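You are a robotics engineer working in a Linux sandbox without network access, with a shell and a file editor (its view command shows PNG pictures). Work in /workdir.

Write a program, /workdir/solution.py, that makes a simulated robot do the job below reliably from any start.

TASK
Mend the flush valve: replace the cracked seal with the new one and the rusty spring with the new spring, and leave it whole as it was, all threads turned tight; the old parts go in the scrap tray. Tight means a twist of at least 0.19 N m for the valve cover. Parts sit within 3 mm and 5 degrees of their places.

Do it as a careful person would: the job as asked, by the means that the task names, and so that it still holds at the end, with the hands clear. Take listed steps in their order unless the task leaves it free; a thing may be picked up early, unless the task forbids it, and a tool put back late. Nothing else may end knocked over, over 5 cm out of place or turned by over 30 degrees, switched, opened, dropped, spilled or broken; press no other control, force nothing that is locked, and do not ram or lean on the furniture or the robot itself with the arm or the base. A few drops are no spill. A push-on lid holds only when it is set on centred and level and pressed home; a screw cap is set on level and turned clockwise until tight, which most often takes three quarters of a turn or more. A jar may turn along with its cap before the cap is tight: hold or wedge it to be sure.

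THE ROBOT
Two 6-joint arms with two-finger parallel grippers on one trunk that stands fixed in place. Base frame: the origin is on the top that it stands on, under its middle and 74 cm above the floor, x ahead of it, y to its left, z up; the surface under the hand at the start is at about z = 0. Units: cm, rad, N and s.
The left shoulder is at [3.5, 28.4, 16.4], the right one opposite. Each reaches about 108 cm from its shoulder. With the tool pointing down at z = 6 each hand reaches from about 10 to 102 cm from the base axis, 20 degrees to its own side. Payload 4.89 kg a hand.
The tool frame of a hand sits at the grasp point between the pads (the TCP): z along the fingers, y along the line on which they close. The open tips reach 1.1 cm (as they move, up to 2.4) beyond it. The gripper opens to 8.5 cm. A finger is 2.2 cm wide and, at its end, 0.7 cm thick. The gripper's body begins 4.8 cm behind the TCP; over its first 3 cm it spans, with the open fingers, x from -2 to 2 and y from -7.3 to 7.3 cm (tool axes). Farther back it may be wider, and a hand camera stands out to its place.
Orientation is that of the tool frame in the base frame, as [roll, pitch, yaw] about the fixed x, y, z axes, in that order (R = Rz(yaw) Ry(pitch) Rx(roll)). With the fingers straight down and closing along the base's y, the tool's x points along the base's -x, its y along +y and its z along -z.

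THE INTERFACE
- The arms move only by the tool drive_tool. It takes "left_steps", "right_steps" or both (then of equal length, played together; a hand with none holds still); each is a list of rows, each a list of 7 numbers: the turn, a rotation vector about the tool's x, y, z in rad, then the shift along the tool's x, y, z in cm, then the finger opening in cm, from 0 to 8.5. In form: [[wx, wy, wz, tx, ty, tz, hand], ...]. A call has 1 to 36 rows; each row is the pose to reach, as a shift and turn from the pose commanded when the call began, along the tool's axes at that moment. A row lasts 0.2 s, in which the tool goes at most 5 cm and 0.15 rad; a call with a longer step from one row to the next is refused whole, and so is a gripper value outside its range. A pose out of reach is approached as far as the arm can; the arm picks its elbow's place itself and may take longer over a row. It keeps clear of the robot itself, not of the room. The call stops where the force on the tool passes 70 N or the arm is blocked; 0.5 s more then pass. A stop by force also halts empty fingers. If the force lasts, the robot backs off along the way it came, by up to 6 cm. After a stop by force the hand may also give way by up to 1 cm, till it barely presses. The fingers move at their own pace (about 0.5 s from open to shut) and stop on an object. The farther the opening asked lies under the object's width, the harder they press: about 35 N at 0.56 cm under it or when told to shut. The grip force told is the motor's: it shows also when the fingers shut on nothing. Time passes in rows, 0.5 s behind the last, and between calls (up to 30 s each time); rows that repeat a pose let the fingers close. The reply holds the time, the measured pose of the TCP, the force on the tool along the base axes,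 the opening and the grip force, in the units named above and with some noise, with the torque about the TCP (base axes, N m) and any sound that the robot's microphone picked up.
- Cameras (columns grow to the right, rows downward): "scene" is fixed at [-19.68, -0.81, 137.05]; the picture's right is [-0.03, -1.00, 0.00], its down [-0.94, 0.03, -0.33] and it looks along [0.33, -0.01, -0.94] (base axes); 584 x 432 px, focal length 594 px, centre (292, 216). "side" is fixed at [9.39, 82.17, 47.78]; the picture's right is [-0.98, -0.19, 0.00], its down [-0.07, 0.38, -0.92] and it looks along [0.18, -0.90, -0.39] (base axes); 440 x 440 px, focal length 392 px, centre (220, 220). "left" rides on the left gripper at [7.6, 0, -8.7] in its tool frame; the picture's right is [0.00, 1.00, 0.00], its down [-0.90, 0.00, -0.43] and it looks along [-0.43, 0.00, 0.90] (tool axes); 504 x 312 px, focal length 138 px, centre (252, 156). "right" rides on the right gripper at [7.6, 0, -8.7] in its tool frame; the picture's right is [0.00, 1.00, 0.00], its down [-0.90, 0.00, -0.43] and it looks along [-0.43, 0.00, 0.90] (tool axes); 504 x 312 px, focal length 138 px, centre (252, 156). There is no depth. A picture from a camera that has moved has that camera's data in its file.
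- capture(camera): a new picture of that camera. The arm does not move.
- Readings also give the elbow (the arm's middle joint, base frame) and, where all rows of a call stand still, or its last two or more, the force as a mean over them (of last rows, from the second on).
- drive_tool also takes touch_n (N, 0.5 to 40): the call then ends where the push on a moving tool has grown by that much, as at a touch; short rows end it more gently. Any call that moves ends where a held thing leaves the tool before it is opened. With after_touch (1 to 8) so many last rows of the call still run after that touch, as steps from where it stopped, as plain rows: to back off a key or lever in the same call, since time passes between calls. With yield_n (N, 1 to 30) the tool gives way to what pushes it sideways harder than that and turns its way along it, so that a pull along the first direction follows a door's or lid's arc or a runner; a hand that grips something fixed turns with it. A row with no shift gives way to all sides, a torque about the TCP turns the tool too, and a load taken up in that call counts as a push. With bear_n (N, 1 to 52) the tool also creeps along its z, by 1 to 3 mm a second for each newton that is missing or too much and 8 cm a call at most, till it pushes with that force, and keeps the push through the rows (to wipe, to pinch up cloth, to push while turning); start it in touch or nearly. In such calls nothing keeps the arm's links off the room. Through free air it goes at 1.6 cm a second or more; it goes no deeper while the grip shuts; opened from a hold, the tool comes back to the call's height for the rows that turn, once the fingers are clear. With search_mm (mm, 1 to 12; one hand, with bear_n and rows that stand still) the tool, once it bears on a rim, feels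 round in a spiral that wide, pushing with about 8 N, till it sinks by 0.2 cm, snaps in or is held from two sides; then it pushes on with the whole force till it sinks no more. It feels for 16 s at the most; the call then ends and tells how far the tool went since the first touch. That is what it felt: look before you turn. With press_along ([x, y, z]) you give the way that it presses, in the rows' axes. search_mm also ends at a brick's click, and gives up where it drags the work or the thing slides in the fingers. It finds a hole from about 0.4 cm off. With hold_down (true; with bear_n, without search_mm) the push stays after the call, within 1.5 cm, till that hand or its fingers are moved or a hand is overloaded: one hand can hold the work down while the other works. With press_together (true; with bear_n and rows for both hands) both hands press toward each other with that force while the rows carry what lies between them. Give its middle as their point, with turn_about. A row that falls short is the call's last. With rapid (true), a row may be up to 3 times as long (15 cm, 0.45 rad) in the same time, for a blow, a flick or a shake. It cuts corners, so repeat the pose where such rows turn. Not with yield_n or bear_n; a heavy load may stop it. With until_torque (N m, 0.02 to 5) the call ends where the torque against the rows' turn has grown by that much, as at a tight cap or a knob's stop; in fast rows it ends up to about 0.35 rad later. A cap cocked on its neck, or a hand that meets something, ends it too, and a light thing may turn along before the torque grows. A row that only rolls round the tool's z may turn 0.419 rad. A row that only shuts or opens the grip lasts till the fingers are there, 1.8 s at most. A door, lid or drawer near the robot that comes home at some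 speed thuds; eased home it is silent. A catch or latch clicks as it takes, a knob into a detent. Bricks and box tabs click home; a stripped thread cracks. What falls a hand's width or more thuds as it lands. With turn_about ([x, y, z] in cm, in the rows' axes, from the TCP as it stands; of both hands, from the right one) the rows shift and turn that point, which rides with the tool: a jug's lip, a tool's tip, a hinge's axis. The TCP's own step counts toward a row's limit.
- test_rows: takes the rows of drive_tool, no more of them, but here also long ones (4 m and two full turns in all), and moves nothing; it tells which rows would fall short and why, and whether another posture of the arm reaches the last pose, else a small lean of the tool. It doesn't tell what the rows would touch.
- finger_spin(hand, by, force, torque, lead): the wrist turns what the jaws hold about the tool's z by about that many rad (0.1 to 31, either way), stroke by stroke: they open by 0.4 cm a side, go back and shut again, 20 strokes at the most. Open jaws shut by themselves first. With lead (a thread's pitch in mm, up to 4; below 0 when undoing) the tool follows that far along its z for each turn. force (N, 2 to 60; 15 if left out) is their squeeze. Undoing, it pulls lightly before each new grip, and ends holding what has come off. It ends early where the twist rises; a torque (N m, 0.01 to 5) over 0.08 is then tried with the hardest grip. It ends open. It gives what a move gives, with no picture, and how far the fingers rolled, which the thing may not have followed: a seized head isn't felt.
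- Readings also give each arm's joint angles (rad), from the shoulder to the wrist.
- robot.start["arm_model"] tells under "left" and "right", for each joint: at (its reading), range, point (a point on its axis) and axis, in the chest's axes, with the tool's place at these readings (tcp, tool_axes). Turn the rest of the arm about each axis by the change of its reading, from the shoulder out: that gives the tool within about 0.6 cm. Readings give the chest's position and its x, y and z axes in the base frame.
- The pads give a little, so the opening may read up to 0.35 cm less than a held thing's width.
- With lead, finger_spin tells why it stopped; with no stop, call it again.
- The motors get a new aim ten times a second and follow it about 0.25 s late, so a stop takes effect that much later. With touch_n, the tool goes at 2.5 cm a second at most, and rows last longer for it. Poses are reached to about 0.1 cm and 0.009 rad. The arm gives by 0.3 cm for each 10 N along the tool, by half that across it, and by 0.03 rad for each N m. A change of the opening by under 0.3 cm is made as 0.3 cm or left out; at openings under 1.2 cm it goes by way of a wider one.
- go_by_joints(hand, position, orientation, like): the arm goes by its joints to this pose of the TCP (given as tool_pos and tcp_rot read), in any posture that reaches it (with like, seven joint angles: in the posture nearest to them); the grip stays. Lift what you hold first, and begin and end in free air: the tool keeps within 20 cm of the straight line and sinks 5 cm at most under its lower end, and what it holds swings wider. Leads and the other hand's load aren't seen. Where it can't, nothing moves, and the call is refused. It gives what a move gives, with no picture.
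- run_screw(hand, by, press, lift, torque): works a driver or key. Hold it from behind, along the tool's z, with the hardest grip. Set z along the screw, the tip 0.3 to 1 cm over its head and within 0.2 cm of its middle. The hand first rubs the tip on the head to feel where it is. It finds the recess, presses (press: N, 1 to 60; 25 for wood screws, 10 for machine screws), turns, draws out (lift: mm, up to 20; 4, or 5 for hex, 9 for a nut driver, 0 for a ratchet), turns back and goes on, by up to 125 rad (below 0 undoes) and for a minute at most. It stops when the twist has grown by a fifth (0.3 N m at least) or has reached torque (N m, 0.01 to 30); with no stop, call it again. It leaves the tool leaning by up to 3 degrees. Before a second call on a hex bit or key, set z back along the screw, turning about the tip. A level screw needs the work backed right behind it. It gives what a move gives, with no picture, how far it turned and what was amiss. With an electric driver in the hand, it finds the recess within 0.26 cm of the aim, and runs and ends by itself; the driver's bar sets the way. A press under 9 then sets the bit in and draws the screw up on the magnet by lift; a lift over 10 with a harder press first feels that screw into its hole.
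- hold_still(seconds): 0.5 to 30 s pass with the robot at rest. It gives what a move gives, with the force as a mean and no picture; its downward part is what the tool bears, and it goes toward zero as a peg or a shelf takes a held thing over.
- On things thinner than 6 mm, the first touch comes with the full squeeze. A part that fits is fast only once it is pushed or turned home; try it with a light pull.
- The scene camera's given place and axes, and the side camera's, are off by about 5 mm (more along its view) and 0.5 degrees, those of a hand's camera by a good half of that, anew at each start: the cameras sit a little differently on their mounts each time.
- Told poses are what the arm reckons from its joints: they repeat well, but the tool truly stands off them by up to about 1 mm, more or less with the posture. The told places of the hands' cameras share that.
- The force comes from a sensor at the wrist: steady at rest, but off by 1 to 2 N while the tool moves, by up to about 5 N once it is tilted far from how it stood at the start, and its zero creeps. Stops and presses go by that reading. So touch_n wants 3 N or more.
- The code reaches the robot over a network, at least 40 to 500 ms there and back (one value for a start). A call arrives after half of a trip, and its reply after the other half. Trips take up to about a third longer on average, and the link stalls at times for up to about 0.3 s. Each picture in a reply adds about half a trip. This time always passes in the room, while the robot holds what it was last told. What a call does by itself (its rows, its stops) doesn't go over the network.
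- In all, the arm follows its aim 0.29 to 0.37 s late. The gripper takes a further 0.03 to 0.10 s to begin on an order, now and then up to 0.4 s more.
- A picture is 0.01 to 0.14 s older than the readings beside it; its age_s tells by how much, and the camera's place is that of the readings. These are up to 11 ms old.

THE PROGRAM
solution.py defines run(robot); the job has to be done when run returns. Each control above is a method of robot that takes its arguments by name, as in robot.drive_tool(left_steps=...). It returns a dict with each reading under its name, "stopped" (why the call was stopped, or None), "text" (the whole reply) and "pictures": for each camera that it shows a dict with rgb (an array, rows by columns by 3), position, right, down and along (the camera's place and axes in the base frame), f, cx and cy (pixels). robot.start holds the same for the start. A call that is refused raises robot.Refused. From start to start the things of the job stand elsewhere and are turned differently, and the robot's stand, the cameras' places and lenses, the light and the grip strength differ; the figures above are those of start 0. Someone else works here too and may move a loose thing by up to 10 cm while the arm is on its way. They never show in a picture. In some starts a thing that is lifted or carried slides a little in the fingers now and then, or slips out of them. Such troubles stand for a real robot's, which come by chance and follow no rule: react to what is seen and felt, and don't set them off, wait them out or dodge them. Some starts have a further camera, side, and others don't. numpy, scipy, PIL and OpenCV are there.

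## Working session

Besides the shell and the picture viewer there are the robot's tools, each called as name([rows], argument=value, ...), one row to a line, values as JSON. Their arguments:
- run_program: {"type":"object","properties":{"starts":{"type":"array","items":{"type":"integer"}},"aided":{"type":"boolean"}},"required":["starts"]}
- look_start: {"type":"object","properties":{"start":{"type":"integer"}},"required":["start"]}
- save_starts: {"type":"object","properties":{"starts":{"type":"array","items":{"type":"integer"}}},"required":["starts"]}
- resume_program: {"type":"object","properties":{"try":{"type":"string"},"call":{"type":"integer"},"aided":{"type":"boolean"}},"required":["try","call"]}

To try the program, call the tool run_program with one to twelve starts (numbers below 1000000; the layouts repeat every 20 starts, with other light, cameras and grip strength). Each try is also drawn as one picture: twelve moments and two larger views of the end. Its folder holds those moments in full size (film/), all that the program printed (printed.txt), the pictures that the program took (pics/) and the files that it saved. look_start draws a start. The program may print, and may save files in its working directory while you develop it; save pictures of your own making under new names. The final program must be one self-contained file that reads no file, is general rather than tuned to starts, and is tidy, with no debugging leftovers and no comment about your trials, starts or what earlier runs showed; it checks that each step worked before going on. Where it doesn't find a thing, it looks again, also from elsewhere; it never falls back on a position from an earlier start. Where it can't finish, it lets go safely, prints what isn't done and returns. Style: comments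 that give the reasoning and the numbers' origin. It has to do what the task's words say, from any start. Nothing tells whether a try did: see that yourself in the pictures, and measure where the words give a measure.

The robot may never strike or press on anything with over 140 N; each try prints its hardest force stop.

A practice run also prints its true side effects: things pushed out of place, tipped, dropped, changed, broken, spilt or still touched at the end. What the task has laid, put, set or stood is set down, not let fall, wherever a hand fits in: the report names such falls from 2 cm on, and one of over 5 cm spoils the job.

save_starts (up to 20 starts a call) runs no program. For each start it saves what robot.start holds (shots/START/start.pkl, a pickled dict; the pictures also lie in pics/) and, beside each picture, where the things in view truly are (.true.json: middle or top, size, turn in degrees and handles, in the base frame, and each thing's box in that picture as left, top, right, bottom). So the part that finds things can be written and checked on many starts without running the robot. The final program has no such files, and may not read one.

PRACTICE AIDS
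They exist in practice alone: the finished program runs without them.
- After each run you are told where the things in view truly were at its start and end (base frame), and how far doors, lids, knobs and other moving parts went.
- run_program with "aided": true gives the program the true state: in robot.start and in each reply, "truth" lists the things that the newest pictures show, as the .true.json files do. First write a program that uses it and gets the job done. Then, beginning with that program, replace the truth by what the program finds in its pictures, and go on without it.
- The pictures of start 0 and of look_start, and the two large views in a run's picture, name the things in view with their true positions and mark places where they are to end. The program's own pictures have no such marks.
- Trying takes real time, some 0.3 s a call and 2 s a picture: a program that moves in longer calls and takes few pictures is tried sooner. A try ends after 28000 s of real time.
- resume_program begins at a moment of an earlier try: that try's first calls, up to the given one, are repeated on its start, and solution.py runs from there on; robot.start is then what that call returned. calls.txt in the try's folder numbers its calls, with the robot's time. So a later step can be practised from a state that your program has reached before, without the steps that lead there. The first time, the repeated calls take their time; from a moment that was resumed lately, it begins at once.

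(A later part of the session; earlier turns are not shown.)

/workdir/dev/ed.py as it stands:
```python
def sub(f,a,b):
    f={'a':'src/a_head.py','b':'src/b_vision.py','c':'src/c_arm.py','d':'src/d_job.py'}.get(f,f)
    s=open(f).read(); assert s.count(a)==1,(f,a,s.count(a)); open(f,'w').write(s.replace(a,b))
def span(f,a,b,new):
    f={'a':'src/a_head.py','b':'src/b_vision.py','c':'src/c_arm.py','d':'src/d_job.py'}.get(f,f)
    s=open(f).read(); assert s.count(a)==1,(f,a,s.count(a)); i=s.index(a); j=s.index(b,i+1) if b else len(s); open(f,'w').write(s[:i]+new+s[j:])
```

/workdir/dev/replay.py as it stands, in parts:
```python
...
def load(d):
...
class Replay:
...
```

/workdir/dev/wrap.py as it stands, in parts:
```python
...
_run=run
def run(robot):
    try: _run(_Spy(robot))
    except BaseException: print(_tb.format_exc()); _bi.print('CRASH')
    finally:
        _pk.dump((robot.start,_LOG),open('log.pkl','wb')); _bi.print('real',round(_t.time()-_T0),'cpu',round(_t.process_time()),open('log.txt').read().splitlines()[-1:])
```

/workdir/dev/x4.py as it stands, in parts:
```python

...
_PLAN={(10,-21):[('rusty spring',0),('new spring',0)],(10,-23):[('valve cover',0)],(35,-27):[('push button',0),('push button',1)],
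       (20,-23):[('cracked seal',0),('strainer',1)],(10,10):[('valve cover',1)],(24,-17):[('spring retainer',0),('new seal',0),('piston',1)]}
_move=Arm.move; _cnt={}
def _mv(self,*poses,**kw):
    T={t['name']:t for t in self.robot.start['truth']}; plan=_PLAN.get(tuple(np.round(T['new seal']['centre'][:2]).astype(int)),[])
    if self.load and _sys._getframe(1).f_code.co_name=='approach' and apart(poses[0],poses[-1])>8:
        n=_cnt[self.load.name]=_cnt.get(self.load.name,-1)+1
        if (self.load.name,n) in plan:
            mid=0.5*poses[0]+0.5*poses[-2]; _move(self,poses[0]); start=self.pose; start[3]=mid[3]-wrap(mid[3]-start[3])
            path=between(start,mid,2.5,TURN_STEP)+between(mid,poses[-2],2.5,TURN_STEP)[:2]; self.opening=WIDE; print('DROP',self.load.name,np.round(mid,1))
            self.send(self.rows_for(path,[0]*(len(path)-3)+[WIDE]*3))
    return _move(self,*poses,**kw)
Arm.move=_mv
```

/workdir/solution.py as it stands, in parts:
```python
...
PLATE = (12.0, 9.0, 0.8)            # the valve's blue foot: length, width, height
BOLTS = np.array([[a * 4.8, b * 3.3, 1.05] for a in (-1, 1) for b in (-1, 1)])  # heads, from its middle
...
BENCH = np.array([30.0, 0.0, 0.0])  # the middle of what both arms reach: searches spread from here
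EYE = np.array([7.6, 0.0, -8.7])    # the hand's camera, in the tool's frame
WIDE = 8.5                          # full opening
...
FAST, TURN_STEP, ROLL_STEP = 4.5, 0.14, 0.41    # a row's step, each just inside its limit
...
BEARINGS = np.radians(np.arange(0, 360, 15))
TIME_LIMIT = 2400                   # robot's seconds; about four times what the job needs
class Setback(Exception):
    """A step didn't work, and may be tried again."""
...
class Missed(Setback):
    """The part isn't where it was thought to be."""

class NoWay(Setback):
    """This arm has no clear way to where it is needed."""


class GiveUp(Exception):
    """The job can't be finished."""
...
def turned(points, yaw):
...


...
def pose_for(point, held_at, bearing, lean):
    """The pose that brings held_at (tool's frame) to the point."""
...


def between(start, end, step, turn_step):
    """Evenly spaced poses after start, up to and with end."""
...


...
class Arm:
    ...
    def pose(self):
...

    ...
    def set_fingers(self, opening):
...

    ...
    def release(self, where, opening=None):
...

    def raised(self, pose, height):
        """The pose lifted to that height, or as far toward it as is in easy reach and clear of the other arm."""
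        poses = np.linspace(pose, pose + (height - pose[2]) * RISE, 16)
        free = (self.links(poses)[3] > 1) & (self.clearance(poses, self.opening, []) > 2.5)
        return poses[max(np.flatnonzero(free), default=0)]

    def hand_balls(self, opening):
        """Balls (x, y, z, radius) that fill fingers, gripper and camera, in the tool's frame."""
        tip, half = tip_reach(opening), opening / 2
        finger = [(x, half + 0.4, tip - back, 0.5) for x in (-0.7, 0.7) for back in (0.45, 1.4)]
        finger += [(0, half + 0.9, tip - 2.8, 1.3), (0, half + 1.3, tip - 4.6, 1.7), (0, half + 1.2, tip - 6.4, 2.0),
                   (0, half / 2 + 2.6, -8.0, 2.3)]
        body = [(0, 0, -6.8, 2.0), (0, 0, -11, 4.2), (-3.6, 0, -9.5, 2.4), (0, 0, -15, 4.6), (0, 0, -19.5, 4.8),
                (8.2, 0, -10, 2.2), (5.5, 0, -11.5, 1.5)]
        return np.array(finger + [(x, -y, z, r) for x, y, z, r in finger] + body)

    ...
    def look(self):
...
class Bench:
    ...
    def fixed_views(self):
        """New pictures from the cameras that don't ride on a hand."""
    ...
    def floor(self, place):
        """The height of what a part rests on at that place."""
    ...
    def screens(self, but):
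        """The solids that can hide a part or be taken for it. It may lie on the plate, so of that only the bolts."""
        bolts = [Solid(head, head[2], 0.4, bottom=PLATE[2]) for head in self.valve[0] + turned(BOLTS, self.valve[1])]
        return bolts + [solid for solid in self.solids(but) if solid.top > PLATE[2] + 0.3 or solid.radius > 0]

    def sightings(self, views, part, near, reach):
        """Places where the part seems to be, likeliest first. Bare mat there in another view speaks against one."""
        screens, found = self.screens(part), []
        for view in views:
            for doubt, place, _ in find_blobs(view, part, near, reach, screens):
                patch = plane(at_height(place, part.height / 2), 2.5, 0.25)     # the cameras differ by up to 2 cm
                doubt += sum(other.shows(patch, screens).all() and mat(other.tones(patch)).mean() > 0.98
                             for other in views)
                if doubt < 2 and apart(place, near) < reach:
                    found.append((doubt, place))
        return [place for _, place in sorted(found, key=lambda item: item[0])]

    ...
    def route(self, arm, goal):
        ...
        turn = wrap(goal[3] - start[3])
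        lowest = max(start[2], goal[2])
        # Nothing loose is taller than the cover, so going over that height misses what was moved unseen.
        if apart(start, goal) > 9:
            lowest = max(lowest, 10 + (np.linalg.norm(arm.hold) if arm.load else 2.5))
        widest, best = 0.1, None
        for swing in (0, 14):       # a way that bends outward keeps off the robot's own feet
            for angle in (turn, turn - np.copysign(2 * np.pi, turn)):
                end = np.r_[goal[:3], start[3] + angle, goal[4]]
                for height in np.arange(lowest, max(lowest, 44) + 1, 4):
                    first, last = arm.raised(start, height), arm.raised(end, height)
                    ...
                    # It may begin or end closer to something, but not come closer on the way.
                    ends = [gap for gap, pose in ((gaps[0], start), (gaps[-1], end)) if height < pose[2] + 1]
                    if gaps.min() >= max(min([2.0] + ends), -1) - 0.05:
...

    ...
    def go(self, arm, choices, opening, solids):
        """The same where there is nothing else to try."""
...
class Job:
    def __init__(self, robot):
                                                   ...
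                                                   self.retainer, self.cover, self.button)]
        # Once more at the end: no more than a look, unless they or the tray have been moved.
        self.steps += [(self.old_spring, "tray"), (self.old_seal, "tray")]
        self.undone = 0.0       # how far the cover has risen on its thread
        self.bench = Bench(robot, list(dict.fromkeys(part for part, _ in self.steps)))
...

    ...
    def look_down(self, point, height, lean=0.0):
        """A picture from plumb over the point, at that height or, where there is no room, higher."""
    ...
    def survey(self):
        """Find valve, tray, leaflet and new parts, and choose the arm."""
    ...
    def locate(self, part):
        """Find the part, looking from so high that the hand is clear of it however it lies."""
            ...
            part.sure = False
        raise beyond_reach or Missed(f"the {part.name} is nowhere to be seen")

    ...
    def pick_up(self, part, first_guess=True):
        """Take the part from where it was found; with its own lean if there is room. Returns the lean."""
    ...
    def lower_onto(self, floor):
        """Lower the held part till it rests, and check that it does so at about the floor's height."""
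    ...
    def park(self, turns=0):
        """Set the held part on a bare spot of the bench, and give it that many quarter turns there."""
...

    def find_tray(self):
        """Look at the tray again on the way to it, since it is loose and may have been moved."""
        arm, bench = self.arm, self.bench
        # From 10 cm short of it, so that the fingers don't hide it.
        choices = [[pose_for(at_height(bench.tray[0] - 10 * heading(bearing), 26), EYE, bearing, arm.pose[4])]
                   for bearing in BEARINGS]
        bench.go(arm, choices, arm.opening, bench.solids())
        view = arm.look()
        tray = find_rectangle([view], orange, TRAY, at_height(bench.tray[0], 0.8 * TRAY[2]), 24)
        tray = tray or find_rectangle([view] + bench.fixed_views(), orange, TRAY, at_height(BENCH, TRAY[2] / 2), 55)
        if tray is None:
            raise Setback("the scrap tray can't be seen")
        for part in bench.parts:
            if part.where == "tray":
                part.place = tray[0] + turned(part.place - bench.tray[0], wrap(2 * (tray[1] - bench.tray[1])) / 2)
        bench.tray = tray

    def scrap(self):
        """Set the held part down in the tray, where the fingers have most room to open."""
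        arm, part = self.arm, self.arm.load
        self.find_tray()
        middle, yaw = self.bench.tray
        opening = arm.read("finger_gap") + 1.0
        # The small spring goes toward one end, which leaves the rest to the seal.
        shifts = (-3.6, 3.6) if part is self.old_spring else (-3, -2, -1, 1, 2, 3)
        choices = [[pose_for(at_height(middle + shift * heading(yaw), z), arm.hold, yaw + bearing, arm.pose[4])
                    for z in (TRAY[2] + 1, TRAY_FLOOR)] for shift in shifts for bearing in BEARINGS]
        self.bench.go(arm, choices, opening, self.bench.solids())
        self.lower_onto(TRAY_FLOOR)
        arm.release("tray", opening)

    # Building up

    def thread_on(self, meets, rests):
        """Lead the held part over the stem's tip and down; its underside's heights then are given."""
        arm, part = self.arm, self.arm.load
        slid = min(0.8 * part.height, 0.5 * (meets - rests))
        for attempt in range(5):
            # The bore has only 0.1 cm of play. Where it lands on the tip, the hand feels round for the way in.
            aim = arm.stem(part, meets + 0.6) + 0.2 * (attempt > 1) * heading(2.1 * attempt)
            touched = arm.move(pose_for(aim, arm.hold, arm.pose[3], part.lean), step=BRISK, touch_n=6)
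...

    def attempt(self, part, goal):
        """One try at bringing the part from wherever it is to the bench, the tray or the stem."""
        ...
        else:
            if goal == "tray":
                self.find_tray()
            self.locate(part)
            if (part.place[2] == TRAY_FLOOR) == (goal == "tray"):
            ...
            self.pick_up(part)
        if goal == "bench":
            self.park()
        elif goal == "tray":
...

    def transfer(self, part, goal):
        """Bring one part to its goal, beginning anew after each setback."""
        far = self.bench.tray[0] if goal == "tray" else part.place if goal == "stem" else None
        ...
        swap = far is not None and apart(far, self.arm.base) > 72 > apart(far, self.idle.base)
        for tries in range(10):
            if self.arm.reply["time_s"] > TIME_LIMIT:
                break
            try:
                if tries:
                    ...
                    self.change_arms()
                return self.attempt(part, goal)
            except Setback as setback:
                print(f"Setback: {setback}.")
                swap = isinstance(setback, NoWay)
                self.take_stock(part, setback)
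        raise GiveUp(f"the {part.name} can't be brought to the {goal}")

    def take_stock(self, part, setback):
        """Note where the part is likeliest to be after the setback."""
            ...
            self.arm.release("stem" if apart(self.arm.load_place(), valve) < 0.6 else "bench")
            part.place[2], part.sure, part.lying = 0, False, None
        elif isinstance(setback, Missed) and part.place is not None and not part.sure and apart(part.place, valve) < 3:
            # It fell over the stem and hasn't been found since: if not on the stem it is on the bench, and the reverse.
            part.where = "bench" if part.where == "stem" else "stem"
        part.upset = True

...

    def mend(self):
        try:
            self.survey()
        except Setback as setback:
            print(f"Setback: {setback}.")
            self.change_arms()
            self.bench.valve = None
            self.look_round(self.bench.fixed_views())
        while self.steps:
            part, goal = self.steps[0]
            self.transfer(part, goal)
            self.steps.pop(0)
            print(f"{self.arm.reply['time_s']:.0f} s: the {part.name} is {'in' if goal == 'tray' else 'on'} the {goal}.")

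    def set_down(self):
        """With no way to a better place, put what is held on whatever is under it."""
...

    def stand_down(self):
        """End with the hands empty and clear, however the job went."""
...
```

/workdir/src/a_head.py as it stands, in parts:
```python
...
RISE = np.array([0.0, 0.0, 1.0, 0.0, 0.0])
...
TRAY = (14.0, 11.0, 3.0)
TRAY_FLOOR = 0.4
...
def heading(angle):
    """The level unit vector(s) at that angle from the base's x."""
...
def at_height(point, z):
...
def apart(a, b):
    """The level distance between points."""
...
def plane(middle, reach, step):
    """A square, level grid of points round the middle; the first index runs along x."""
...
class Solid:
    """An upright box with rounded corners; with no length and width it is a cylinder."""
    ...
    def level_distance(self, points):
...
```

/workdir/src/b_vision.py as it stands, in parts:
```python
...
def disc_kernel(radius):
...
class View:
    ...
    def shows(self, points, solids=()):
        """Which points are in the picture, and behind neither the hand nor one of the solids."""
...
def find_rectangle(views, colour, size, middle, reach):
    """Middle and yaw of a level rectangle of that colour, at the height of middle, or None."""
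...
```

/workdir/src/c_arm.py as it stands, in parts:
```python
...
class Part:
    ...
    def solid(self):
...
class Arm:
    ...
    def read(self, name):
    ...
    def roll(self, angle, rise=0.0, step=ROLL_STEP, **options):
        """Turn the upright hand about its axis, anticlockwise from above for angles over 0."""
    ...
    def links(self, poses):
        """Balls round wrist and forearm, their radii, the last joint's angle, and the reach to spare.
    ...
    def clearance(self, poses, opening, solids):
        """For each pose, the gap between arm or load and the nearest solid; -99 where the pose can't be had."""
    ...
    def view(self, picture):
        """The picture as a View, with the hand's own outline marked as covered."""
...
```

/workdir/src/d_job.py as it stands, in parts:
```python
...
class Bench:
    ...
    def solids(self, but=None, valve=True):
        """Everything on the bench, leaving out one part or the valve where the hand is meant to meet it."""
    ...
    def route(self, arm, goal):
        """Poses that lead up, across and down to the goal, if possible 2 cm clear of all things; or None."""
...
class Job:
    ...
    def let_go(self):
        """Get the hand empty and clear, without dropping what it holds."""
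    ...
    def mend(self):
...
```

View /workdir/pics/m.png

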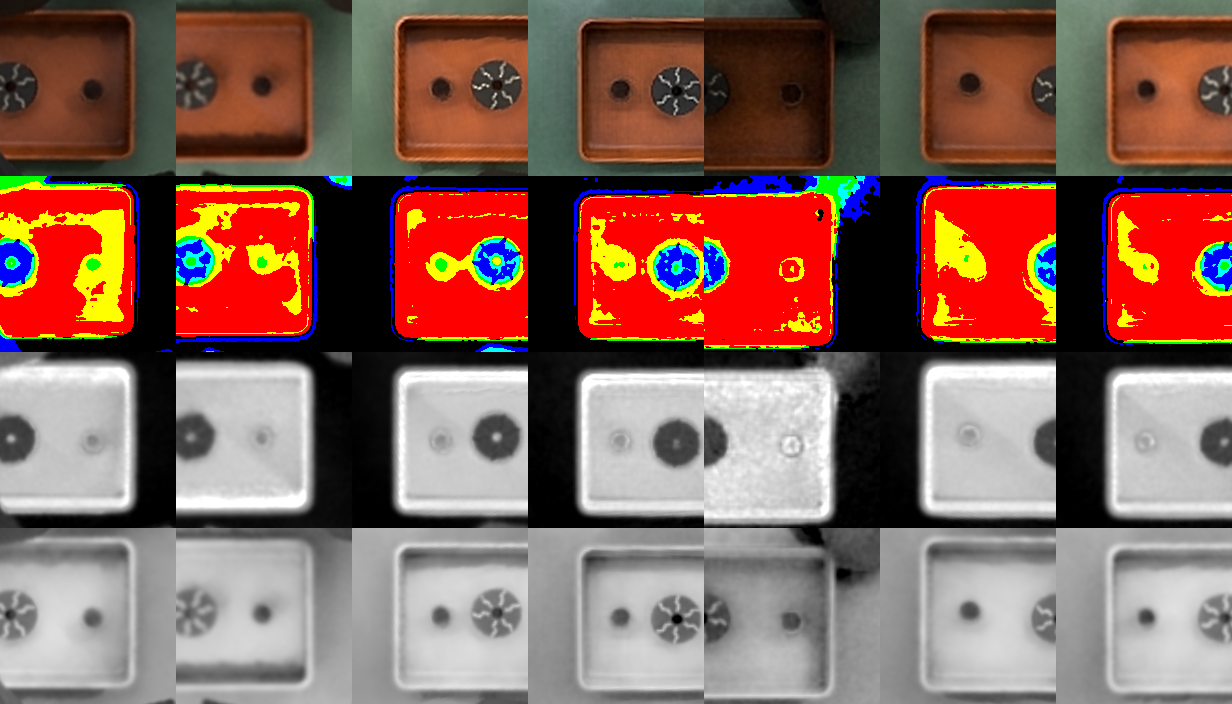

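```bash
cd /workdir && grep "cover" runs/018_start21/log.txt | cut -c1-160; python dev/show.py 018_start21 58 66 cover | cut -c1-230; grep -h "sees the spring ret\|isn't" runs/018_start35/log.txt | head -4; python dev/show.py 018_start35 250 258 retainer | cut -c1-200;  python dev/show.py 018_start14 630 640 | cut -c1-200; python dev/slides.py runs/018_start{14,16,33,35,37,38} | grep -v fit_button | cut -c1-200
```

```text
[59] DROP valve cover [ 29.7 -15.5  33.8  -0.3   0. ]
[64] 133 s: the valve cover is on the bench.
[240]   sees the valve cover at [ 36.11 -27.79], doubt 0.19 clear 0.63 0 None
[244]   sees the valve cover at [ 36.12 -27.77], doubt 0.20 clear 0.64 0 None
[276] Setback: the valve cover doesn't go down the stem.
[286]   sees the valve cover at [ 36.14 -19.83], doubt 0.00 clear 0.65 2 None
[290]   sees the valve cover at [ 36.15 -19.84], doubt 0.00 clear 0.66 2 None
[314]   sees the valve cover at [ 36.04 -19.92], doubt 0.00 clear 0.42 0 None
[318]   sees the valve cover at [ 36.02 -19.96], doubt 0.00 clear 0.44 0 None
[361] 762 s: the valve cover is on the stem.
59 113s _mv/move  (24.26 -4.98 33.80) y0.51 F(-0.6 0.1 -2.4) T(-0.02 -0.09 0.00) g 5.51 35.2   valve cov(24.2 -5.0 31.3)154
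60 115s approach/_mv  (31.55 -18.98 33.84) y-0.53 F(0.0 0.7 0.0) T(-0.11 0.02 0.00) g 8.47 0.1  {'heard': 'thud'} valve cov(36.7 -27.4 4.3)-61
61 122s _mv/move  (34.98 -25.98 10.67) y-1.04 F(-0.2 0.0 0.4) T(-0.02 -0.01 -0.01) g 8.47 0.1   valve cov(36.6 -27.4 4.2)-61
62 130s lower_onto/plumb touch_n=3.5 (34.99 -25.98 3.93) y-1.04 F(0.1 0.1 0.6) T(-0.03 -0.02 0.00) g 8.47 0.3   valve cov(36.6 -27.4 4.2)-61
63 132s lower_onto/plumb touch_n=3.5 (35.02 -25.96 3.89) y-1.04 F(0.0 0.6 0.9) T(-0.06 -0.02 0.02) g 8.47 0.1 STOP row 4: touch  valve cov(36.6 -27.4 4.2)-61
64 133s release/set_fingers  (35.16 -25.89 4.17) y-1.04 F(1.9 1.7 6.3) T(-0.06 -0.15 0.04) g 6.97 2.2   valve cov(36.3 -27.7 4.2)-59
66 138s _mv/move  (23.64 -4.47 21.56) y-0.79 F(-0.8 0.8 1.4) T(0.00 0.00 -0.03) g 4.01 0.0   valve cov(36.2 -27.8 4.2)-59
[251]   sees the spring retainer at [15.87 18.13], doubt 0.11 clear 0.72 0 None
[255] Setback: the spring retainer isn't where it was.
[264]   sees the spring retainer at [20.29 22.44], doubt 0.04 clear 0.72 0 None
[268]   sees the spring retainer at [20.54 22.47], doubt 0.11 clear 0.77 0 None
250 461s settle/set_fingers  (16.58 17.85 13.45) y2.87 F(-0.4 -0.1 0.8) T(0.01 -0.08 0.02) g 8.53 0.0   spring re(15.9 18.0 0.5)-165
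251 capture left attempt/fetch/locate/look_down/look spring re(15.9 18.0 0.5)-165
253 464s _mv/move  (18.44 17.45 5.19) y2.87 F(-0.2 -0.9 0.8) T(0.09 -0.06 -0.05) g 4.0 0.0   spring re(20.2 22.2 0.5)-165
254 465s settle/set_fingers  (18.43 17.45 5.19) y2.87 F(-0.3 -0.9 0.8) T(0.08 -0.08 -0.04) g 4.0 0.0   spring re(20.4 22.4 0.5)-165
255 capture left attempt/fetch/pick_up/look spring re(20.4 22.4 0.5)-165
256 466s _mv/move  (18.46 17.43 8.00) y2.87 F(-0.1 -0.6 0.0) T(0.08 0.04 -0.05) g 4.0 0.0   spring re(20.4 22.4 0.5)-165
258 469s _mv/move  (16.46 17.94 13.43) y2.88 F(0.0 -0.8 0.0) T(0.11 0.01 -0.03) g 8.53 0.2   spring re(20.4 22.4 0.5)-165
630 capture right attempt/scrap/find_tray/look 
632 995s _mv/move  (23.57 29.98 6.45) y-2.36 F(0.3 -0.1 0.2) T(0.04 0.04 -0.01) g 3.81 41.4   
633 998s lower_onto/plumb touch_n=3.5 (23.57 29.99 2.92) y-2.36 F(0.5 0.0 0.5) T(0.03 0.04 -0.01) g 3.81 41.3 STOP row 15: touch  
634 1000s release/set_fingers  (23.57 30.00 2.92) y-2.36 F(0.5 0.1 0.3) T(0.01 0.05 -0.01) g 4.83 0.0   
635 1001s _mv/move  (23.56 29.98 7.95) y-2.36 F(0.4 -0.2 0.1) T(0.03 0.05 -0.03) g 4.83 0.0   
runs/018_start14 99 187.4 ['take_off', 'plumb'] rusty spring tool [-0.29  0.09  0.21] world [-0.12 -0.06 -0.34] [1.9, 1.8, 2.0]
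runs/018_start14 116 223.7 ['_mv', 'move'] strainer tool [-0.27  0.08  0.13] world [ 0.15  0.05 -0.27] [3.2, 3.0, 1.1]
runs/018_start14 158 313.9 ['_mv', 'move'] new seal tool [-0.15 -0.03  0.26] world [-0.    0.05 -0.3 ] [4.0, 3.8, 1.0]
runs/018_start14 319 599.3 ['_mv', 'move'] push button tool [0.05 0.1  0.63] world [-0.11  0.01 -0.63] [3.4, 3.4, 2.3]
runs/018_start14 554 872.2 SLIP cracked seal stopped in row 17 (l [19.14 -9.56 28.77] thud ([23.2, -27.1, 2.2], [4.0, 3.8, 1.0])
runs/018_start14 grips 28
runs/018_start16 253 509.7 ['fit_cover', 'roll'] new spring tool [ 0.01 -0.05 -0.21] world [0.04 0.03 0.21] [1.9, 1.8, 2.0]
runs/018_start16 300 603.7 ['_mv', 'move'] push button tool [ 0.01 -0.05  0.59] world [ 0.04 -0.03 -0.59] [3.4, 3.4, 2.3]
runs/018_start16 grips 27
runs/018_start33 317 722.8 ['_mv', 'move'] push button tool [-0.01 -0.    0.62] world [-0.01  0.01 -0.62] [3.4, 3.4, 2.3]
runs/018_start33 grips 27
runs/018_start35 354 634.0 ['_mv', 'move'] push button tool [-0.01  0.02  0.51] world [-0.02  0.01 -0.51] [3.4, 3.4, 2.3]
runs/018_start35 grips 28
runs/018_start37 322 543.0 ['_mv', 'move'] push button tool [0.01 0.01 0.59] world [-0.01 -0.01 -0.59] [3.4, 3.4, 2.3]
runs/018_start37 grips 26
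runs/018_start38 300 528.4 ['_mv', 'move'] push button tool [-0.01  0.08  0.55] world [-0.06  0.05 -0.55] [3.4, 3.4, 2.3]
runs/018_start38 grips 28
```

```bash
cd /workdir && cat > /tmp/dbg2.py <<'E'
exec(open('dev/replay.py').read().split("if __name__")[0])
_p=print; print=lambda *a:None
r=Replay('018_start14'); j=Job(r)
try: j.mend(); j.let_go()
except End as e: _p(e)
print=_p
a=j.arm; print(a.side,a.pose,r.k); S=j.bench.solids()
ps=np.array([a.pose+h*RISE for h in range(0,40,4)])
print(a.clearance(ps,a.opening,S), a.links(ps)[3])
print(j.bench.route(a,a.resting[0]))
R=np.array(a.resting); print(a.clearance(R,8.5,S),a.links(R)[2:])
E
timeout 300 python /tmp/dbg2.py
```

```text
right [23.56 29.98  7.95 -2.36 -0.  ] 635
[  1.71   3.17   3.51   5.48   5.48   3.35  -0.65  -4.65  -8.65 -99.  ] [16.22 15.14 13.83 12.32 10.61  8.72  6.66  4.45  2.09 -0.39]
None
[20.55 30.  ] (array([0., 0.]), array([11.  ,  6.37]))
```

```bash
cd /workdir && cat >> src/b_vision.py <<'E'
def find_in_tray(view, part, tray, solids):
    """Where in the tray an old part lies, or None. Rust has the tray's hue, so it is sought as a dark spot."""
    step = 0.125
    grid = plane(at_height(tray[0], TRAY_FLOOR + part.height / 2), 11, step)
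    tones = view.tones(grid)
    light = cv2.GaussianBlur(tones[..., 0] + tones[..., 2], (0, 0), 0.15 / step)
    # Along every line through it the floor is brighter on one side at least; not so along a wall's shadow.
    shifts = np.int32(np.round(heading(np.arange(8) * np.pi / 8)[:, :2] * (part.width / 2 + 0.5) / step))
    around = np.min([np.maximum(np.roll(light, s, (0, 1)), np.roll(light, -s, (0, 1))) for s in shifts], axis=0)
    darker = around - cv2.dilate(light, disc_kernel(0.2 * part.width / step))
    darker *= view.shows(grid, solids) & (Solid(tray[0], 0, size=TRAY, yaw=tray[1]).level_distance(grid) < -1.2)
    if DEBUG: return darker, grid
    return at_height(grid.reshape(-1, 3)[darker.argmax()], TRAY_FLOOR) if darker.max() > 0.2 else None


E
cat > /tmp/tr2.py <<'E'
exec(open('dev/replay.py').read().split("if __name__")[0])
DEBUG=True
class R: start=pickle.load(open('shots/0/start.pkl','rb'))
j=Job(R); P={p.name:p for p in j.bench.parts}; A={'right':j.arm,'left':j.idle}
import collections
for d in sys.argv[1:]:
    s,L=load(d[5:]); res=collections.defaultdict(list)
    for k,e in enumerate(L,1):
        if e['n']=='drive_tool': last=e['o']
        if e['n']!='capture' or e['kw']['camera'] not in('left','right'): continue
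        sd=e['kw']['camera']; p=e['o']['pictures'][sd]; T={t['name']:t for t in e['o']['truth']}
        if 'scrap' not in T or apart(T['scrap']['top'],p['position'])>11 or not 22<p['position'][2]<35: continue
        a=A[sd]; a.reply=last; v=a.view(p); tray=find_rectangle([v],orange,TRAY,at_height(T['scrap']['top'],2.4),16)
        if tray is None: print('no tray',k); continue
        res['err'].append(apart(tray[0],T['scrap']['top']))
        for n,o in(('rusty spring','cracked seal'),('cracked seal','rusty spring')):
            there=lambda n:n in T and apart(T[n]['centre'],tray[0])<7 and T[n]['centre'][2]<2
            sol=[]
            if there(o): P[o].place=at_height(T[o]['centre'],0.4); sol=[P[o].solid()]
            dk,g=find_in_tray(v,P[n],tray,sol)
            near=apart(g,T[n]['centre'])<P[n].width/2+0.5 if there(n) else np.zeros(dk.shape,bool)
            if there(n): res[n[:5]+'+'].append(dk[near].max())
            res[n[:5]+'-'].append(dk[~near].max())
        if len(res['err'])>14: break
    print(d[5:],{k:(len(x),round(float(min(x) if '+' in k else max(x)),2)) for k,x in sorted(res.items())})
E
timeout 900 python /tmp/tr2.py runs/018_start{14,16,21,33,35,37,38} runs/017_start{0,3,7,12,19}
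```

```text
018_start14 {'crack+': (12, -0.0), 'crack-': (15, 0.66), 'err': (15, 2.57), 'rusty+': (14, 0.52), 'rusty-': (15, 0.63)}
018_start16 {'crack+': (13, 0.33), 'crack-': (15, 0.3), 'err': (15, 2.36), 'rusty+': (14, -0.0), 'rusty-': (15, 0.66)}
018_start21 {'crack+': (13, 0.41), 'crack-': (15, 0.33), 'err': (15, 2.15), 'rusty+': (13, 0.02), 'rusty-': (15, 0.6)}
018_start33 {'crack+': (13, 0.42), 'crack-': (15, 0.35), 'err': (15, 1.03), 'rusty+': (14, 0.75), 'rusty-': (15, 0.76)}
no tray 364
018_start35 {'crack+': (13, 0.27), 'crack-': (15, 0.35), 'err': (15, 1.75), 'rusty+': (14, -0.0), 'rusty-': (15, 0.42)}
018_start37 {'crack+': (13, -0.0), 'crack-': (15, 0.44), 'err': (15, 2.15), 'rusty+': (13, 0.94), 'rusty-': (15, 0.88)}
018_start38 {'crack+': (13, 0.16), 'crack-': (15, 0.14), 'err': (15, 1.9), 'rusty+': (13, -0.0), 'rusty-': (15, 0.48)}
017_start0 {'crack-': (2, 0.52), 'err': (2, 0.0), 'rusty+': (1, 1.34), 'rusty-': (2, 0.61)}
017_start3 {'crack-': (2, 0.38), 'err': (2, 0.25), 'rusty+': (1, 0.93), 'rusty-': (2, 0.44)}
017_start7 {'crack-': (2, 0.07), 'err': (2, 0.25), 'rusty+': (1, 0.68), 'rusty-': (2, 0.22)}
017_start12 {'crack+': (3, 0.41), 'crack-': (5, 0.23), 'err': (5, 0.5), 'rusty+': (4, 0.86), 'rusty-': (5, 0.5)}
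017_start19 {'crack-': (2, 0.08), 'err': (2, 0.5), 'rusty+': (1, 0.55), 'rusty-': (2, 0.26)}
```

```bash
cd /workdir && sed -i 's/level_distance(grid) < -1.2)/level_distance(grid) < -2.0)/' src/b_vision.py && sed -i "s/>11 or not 22<p\['position'\]\[2\]<35/>4.8 or not 22<p['position'][2]<35/" /tmp/tr2.py && timeout 900 python /tmp/tr2.py runs/018_start{14,16,21,33,35,37,38}; cat > /tmp/tr3.py <<'E'
exec(open('dev/replay.py').read().split("if __name__")[0])
class R: start=pickle.load(open('shots/0/start.pkl','rb'))
j=Job(R); A={'right':j.arm,'left':j.idle}; tiles=[]
for d in sys.argv[1:]:
    s,L=load(d[5:]); res=[]
    for k,e in enumerate(L,1):
        if e['n']=='drive_tool': last=e['o']
        if e['n']!='capture' or e['kw']['camera'] not in('left','right') or 'scrap' not in e['st']: continue
        sd=e['kw']['camera']; p=e['o']['pictures'][sd]; T={t['name']:t for t in e['o']['truth']}
        a=A[sd]; a.reply=last; v=a.view(p); tray=find_rectangle([v],orange,TRAY,at_height(T['scrap']['top'],2.4),16)
        res.append(tray and (k,round(float(apart(tray[0],T['scrap']['top'])),1),round(np.degrees(tray[1]))))
    print(d[5:],res)
E
timeout 900 python /tmp/tr3.py runs/018_start{14,16,21,33,35,37,38} runs/016_start{12,14,15,4,5,8}
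```

```text
018_start14 {'crack+': (14, 0.33), 'crack-': (14, 0.21), 'err': (14, 0.75), 'rusty+': (14, 0.61), 'rusty-': (14, 0.16)}
018_start16 {'crack+': (7, 0.33), 'crack-': (7, 0.27), 'err': (7, 0.71), 'rusty+': (7, 0.75), 'rusty-': (7, 0.14)}
018_start21 {'crack+': (15, 0.42), 'crack-': (15, 0.05), 'err': (15, 0.5), 'rusty+': (15, 0.84), 'rusty-': (15, 0.16)}
018_start33 {'crack+': (15, 0.45), 'crack-': (15, 0.12), 'err': (15, 0.71), 'rusty+': (15, 0.77), 'rusty-': (15, 0.22)}
no tray 500
no tray 628
018_start35 {'crack+': (15, 0.03), 'crack-': (15, 0.18), 'err': (15, 1.68), 'rusty+': (15, 0.24), 'rusty-': (15, 0.31)}
018_start37 {'crack+': (15, 0.03), 'crack-': (15, 0.5), 'err': (15, 2.02), 'rusty+': (15, 0.94), 'rusty-': (15, 0.14)}
018_start38 {'crack+': (15, 0.34), 'crack-': (15, 0.07), 'err': (15, 0.5), 'rusty+': (15, 0.72), 'rusty-': (15, 0.13)}
018_start14 [(103, 0.8, 90), (140, 0.9, 90), (548, 0.6, 90), (630, 2.0, 0)]
018_start16 [(83, 0.7, 90), (120, 0.7, 90), (400, 0.6, 90)]
018_start21 [(86, 0.0, 90), (123, 0.0, 90)]
018_start33 [(83, 0.5, 90), (120, 0.5, 90)]
018_start35 [(103, 0.5, 85), (140, 0.4, 85), (753, 0.6, 90)]
018_start37 [(83, 0.5, 90), (140, 1.1, 90)]
018_start38 [(83, 0.4, 90), (120, 0.6, 90), (963, 0.2, 90), (992, 0.8, 85)]
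016_start12 [(125, 0.5, 90), (165, 0.5, 90)]
016_start14 [(111, 0.8, 90), (148, 0.9, 90)]
016_start15 [(102, 0.8, 90), (139, 0.6, 85)]
016_start4 [(85, 0.6, 90), (128, 0.5, 90)]
016_start5 [(84, 0.0, 90), (125, 0.2, 90)]
016_start8 [(86, 0.6, 90), (127, 0.6, 90)]
```

```bash
cd /workdir && python - <<'E'
exec(open('dev/ed.py').read())
sub('b','''    if DEBUG: return darker, grid
    return at_height(grid.reshape(-1, 3)[darker.argmax()], TRAY_FLOOR) if darker.max() > 0.2 else None''','''    # The seal is darker by 0.4 and the spring by 0.8, a soft shadow by up to 0.2.
    return at_height(grid.reshape(-1, 3)[darker.argmax()], TRAY_FLOOR) if darker.max() > 0.3 else None''')
sub('a','''class NoWay(Setback):''','''class Lost(Missed):
    """A search of the whole bench hasn't found the part."""


class NoWay(Setback):''')
sub('d','or Missed(f"the {part.name} is nowhere','or Lost(f"the {part.name} is nowhere')
span('c','    def raised(self','    def hand_balls','''    def raised(self, pose, height):
        """The pose brought to that height, or as far toward it as is in easy reach and clear of the other arm."""
        poses = np.linspace(pose, pose + (height - pose[2]) * RISE, 16)
        spare = self.links(poses)[3]
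        free = np.logical_and.accumulate(spare >= min(spare[0], 0)) & (spare > 1)
        return poses[max(np.flatnonzero(free & (self.clearance(poses, self.opening, []) > 2.5)), default=0)]

''')
span('d','        lowest = max(start[2], goal[2])','        widest, best','''        # Nothing loose is taller than the cover, so going over that height misses what was moved unseen.
        lowest = (10 + (np.linalg.norm(arm.hold) if arm.load else 2.5)) * (apart(start, goal) > 9)
        level = max(start[2], goal[2], lowest)
        heights = np.r_[np.arange(level, max(level, 44) + 1, 4), np.arange(level - 4, max(lowest, start[2]), -4)]
''')
sub('d','for height in np.arange(lowest, max(lowest, 44) + 1, 4):','for height in heights:')
sub('d','if height < pose[2] + 1]','if abs(height - pose[2]) < 1]')
span('d','''        bolts = [Solid(head''','    def sightings','''        screens = [solid for solid in self.solids(but) if solid.top > PLATE[2] + 0.3 or solid.radius > 0]
        screens += [Solid(head, head[2], 0.4, bottom=PLATE[2]) for head in self.valve[0] + turned(BOLTS, self.valve[1])]
        if but.colour is rust:      # shadows in the tray have that very tone
            screens.append(Solid(self.tray[0], TRAY[2], size=TRAY, yaw=self.tray[1]))
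        return screens

''')
sub('d','''        # Once more at the end: no more than a look, unless they or the tray have been moved.
        self.steps += [(self.old_spring, "tray"), (self.old_seal, "tray")]
''','')
span('d','    def find_tray(self):','    # Building up','''    def find_tray(self):
        """Look at the tray again, since it is loose and may have been moved. Returns the picture."""
        arm, bench = self.arm, self.bench
        if arm.load:
            # From 10 cm short of it, so that the shut fingers don't hide it.
            choices = [[pose_for(at_height(bench.tray[0] - 10 * heading(bearing), 26), EYE, bearing, arm.pose[4])]
                       for bearing in BEARINGS]
            bench.go(arm, choices, arm.opening, bench.solids())
            view = arm.look()
        else:
            view = self.look_down(bench.tray[0], 25, arm.pose[4])
        tray = find_rectangle([view], orange, TRAY, at_height(bench.tray[0], 0.8 * TRAY[2]), 24)
        tray = tray or find_rectangle([view] + bench.fixed_views(), orange, TRAY, at_height(BENCH, TRAY[2] / 2), 55)
        if tray is None:
            raise NoWay(f"the {arm.side} arm doesn't get to see the scrap tray")
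        for part in bench.parts:
            if part.where == "tray" and apart(tray[0], bench.tray[0]) > 2.5:    # more than two looks differ by
                part.place = part.place + tray[0] - bench.tray[0]
        bench.tray = tray
        return view

    def scrap(self):
        """Set the held part down in the tray, where the fingers have most room to open."""
        arm, part = self.arm, self.arm.load
        self.find_tray()
        middle, yaw = self.bench.tray
        opening = arm.read("finger_gap") + 1.0
        # The small spring goes toward one end, which leaves the rest to the seal.
        shifts = (-3.6, 3.6) if part is self.old_spring else (-3, -2, -1, 1, 2, 3)
        choices = [[pose_for(at_height(middle + shift * heading(yaw), z), arm.hold, yaw + bearing, arm.pose[4])
                    for z in (TRAY[2] + 1, TRAY_FLOOR)] for shift in shifts for bearing in BEARINGS]
        self.bench.go(arm, choices, opening, self.bench.solids())
        self.lower_onto(TRAY_FLOOR)
        arm.release("bench", opening)
        self.find_tray()
        if self.bench.floor(part.place) != TRAY_FLOOR:
            raise Setback(f"the scrap tray isn't under the {part.name}")
        part.where = "tray"

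''')
span('d','''        else:
            if goal == "tray":
                self.find_tray()''','''        if goal == "bench":
            self.park()''','''        elif self.lies_well(part, goal):
            part.where = goal
            return
        else:
            self.pick_up(part)
''')
sub('d','''    def attempt(self, part, goal):''','''    def lies_well(self, part, goal):
        """Find a part that has gone astray on its way to bench or tray, and tell whether it got there even so."""
        bench = self.bench
        if goal == "tray" and apart(part.place, bench.tray[0]) < 20:
            view = self.find_tray()
            place = find_in_tray(view, part, bench.tray, bench.solids(part))
            if place is not None and not (part.sure and bench.floor(part.place) != TRAY_FLOOR):
                part.place, part.sure = place, True
                return True
        self.locate(part)
        return (bench.floor(part.place) == TRAY_FLOOR) == (goal == "tray")

    def attempt(self, part, goal):''')
sub('d','''        for tries in range(10):
            if self.arm.reply["time_s"] > TIME_LIMIT:
                break
            try:''','''        tries = 0
        while tries < 10 and self.arm.reply["time_s"] < TIME_LIMIT:
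            try:''')
sub('d','''                swap = isinstance(setback, NoWay)
''','''                tries += 3 if isinstance(setback, Lost) else 1
                swap = isinstance(setback, (NoWay, Lost))       # the other arm reaches and sees other places
''')
span('d','        elif isinstance(setback, Missed) and part.place is not None','        part.upset = True','''        elif isinstance(setback, Missed) and part.where == "stem":
            part.where, part.place, part.sure = "bench", valve, False
        elif isinstance(setback, Lost) and part.place is not None and apart(part.place, valve) < 3:
            part.where = "stem"
''')
sub('d','''            part.place[2], part.sure, part.lying = 0, False, None
''','''            part.place[2], part.sure, part.turns, part.lying = 0, False, 0, None
''')
span('d','    def mend(self):','    def set_down','''    def mend(self):
        self.survey()
        for part, goal in list(self.steps):
            if self.transfer(part, goal):
                self.steps.remove((part, goal))
                print(f"{self.arm.reply['time_s']:.0f} s: the {part.name} is {'in' if goal == 'tray' else 'on'} the {goal}.")
            elif goal == "tray" and part.where != "stem":
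                self.let_go()       # the valve can be mended all the same
            else:
                raise GiveUp(f"the {part.name} can't be brought to the {goal}")

''')
sub('d','''                return self.attempt(part, goal)
''','''                self.attempt(part, goal)
                return True
''')
sub('d','''                self.take_stock(part, setback)
        raise GiveUp(f"the {part.name} can't be brought to the {goal}")''','''                self.take_stock(part, setback)
        return False''')
sub('d','"""Bring one part to its goal, beginning anew after each setback."""','"""Bring one part to its goal, beginning anew after each setback; tell whether it got there."""')
span('d','def run(robot):',None,'''def run(robot):
    job = Job(robot)
    try:
        job.mend()
    except (GiveUp, Setback) as reason:
        print(f"Giving up: {reason}.")
    job.stand_down()
    if job.steps:
        print("Not done:", ", ".join(f"the {part.name} to the {goal}" for part, goal in job.steps))
    else:
        print("The valve is mended.")
''')
sub('dev/x4.py','''[0]*(len(path)-3)+[WIDE]*3))
''','''[0]*(len(path)-3)+[WIDE]*3)); self.set_fingers(0.0)
''')
sub('dev/x4.py',"path=between(start,mid,2.5,TURN_STEP)+between(mid,poses[-2],2.5,TURN_STEP)[:2]","path=between(start,mid,3.5,TURN_STEP)+between(mid,poses[-2],3.5,TURN_STEP)[:2]")
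sub('dev/x4.py','''('piston',1)]}''','''('piston',1)],
       (22,-12):[('new spring',0),('push button',1)],(39,-17):[('rusty spring',0),('valve cover',1)],(13,-15):[('strainer',0),('cracked seal',0),('spring retainer',1)]}''')
E
timeout 900 python dev/fake.py 0 12 14 15 16 19 | cut -c1-250; cat src/*.py dev/x4.py dev/wrap.py > solution.py
```

```text
0 False 0 t 411 calls 169 cpu 2 [[19, -14], [40, 22], [28, 12], [23, 23], [16, 13], [26, -12], [23, 29]] []
12 False 0 t 432 calls 173 cpu 2 [[24, -9], [32, -20], [20, 18], [28, 36], [29, 18], [16, -8], [28, 31]] ["Setback: the left arm can't look where it should."]
14 False 0 t 417 calls 169 cpu 2 [[29, -7], [27, -21], [28, 17], [23, 36], [19, 18], [35, 14], [23, 29]] []
15 False 0 t 423 calls 169 cpu 2 [[24, 17], [24, -20], [16, 18], [18, 36], [29, -5], [15, -10], [18, 30]] []
16 True 0 t 422 calls 175 cpu 2 [[39, 2], [41, 16], [30, -8], [22, -18], [17, -7], [17, 17], [22, -24], [21, -8]] []
19 False 0 t 402 calls 166 cpu 2 [[29, -3], [28, -32], [20, -2], [23, 8], [36, -9], [38, 1], [23, 15]] []
```

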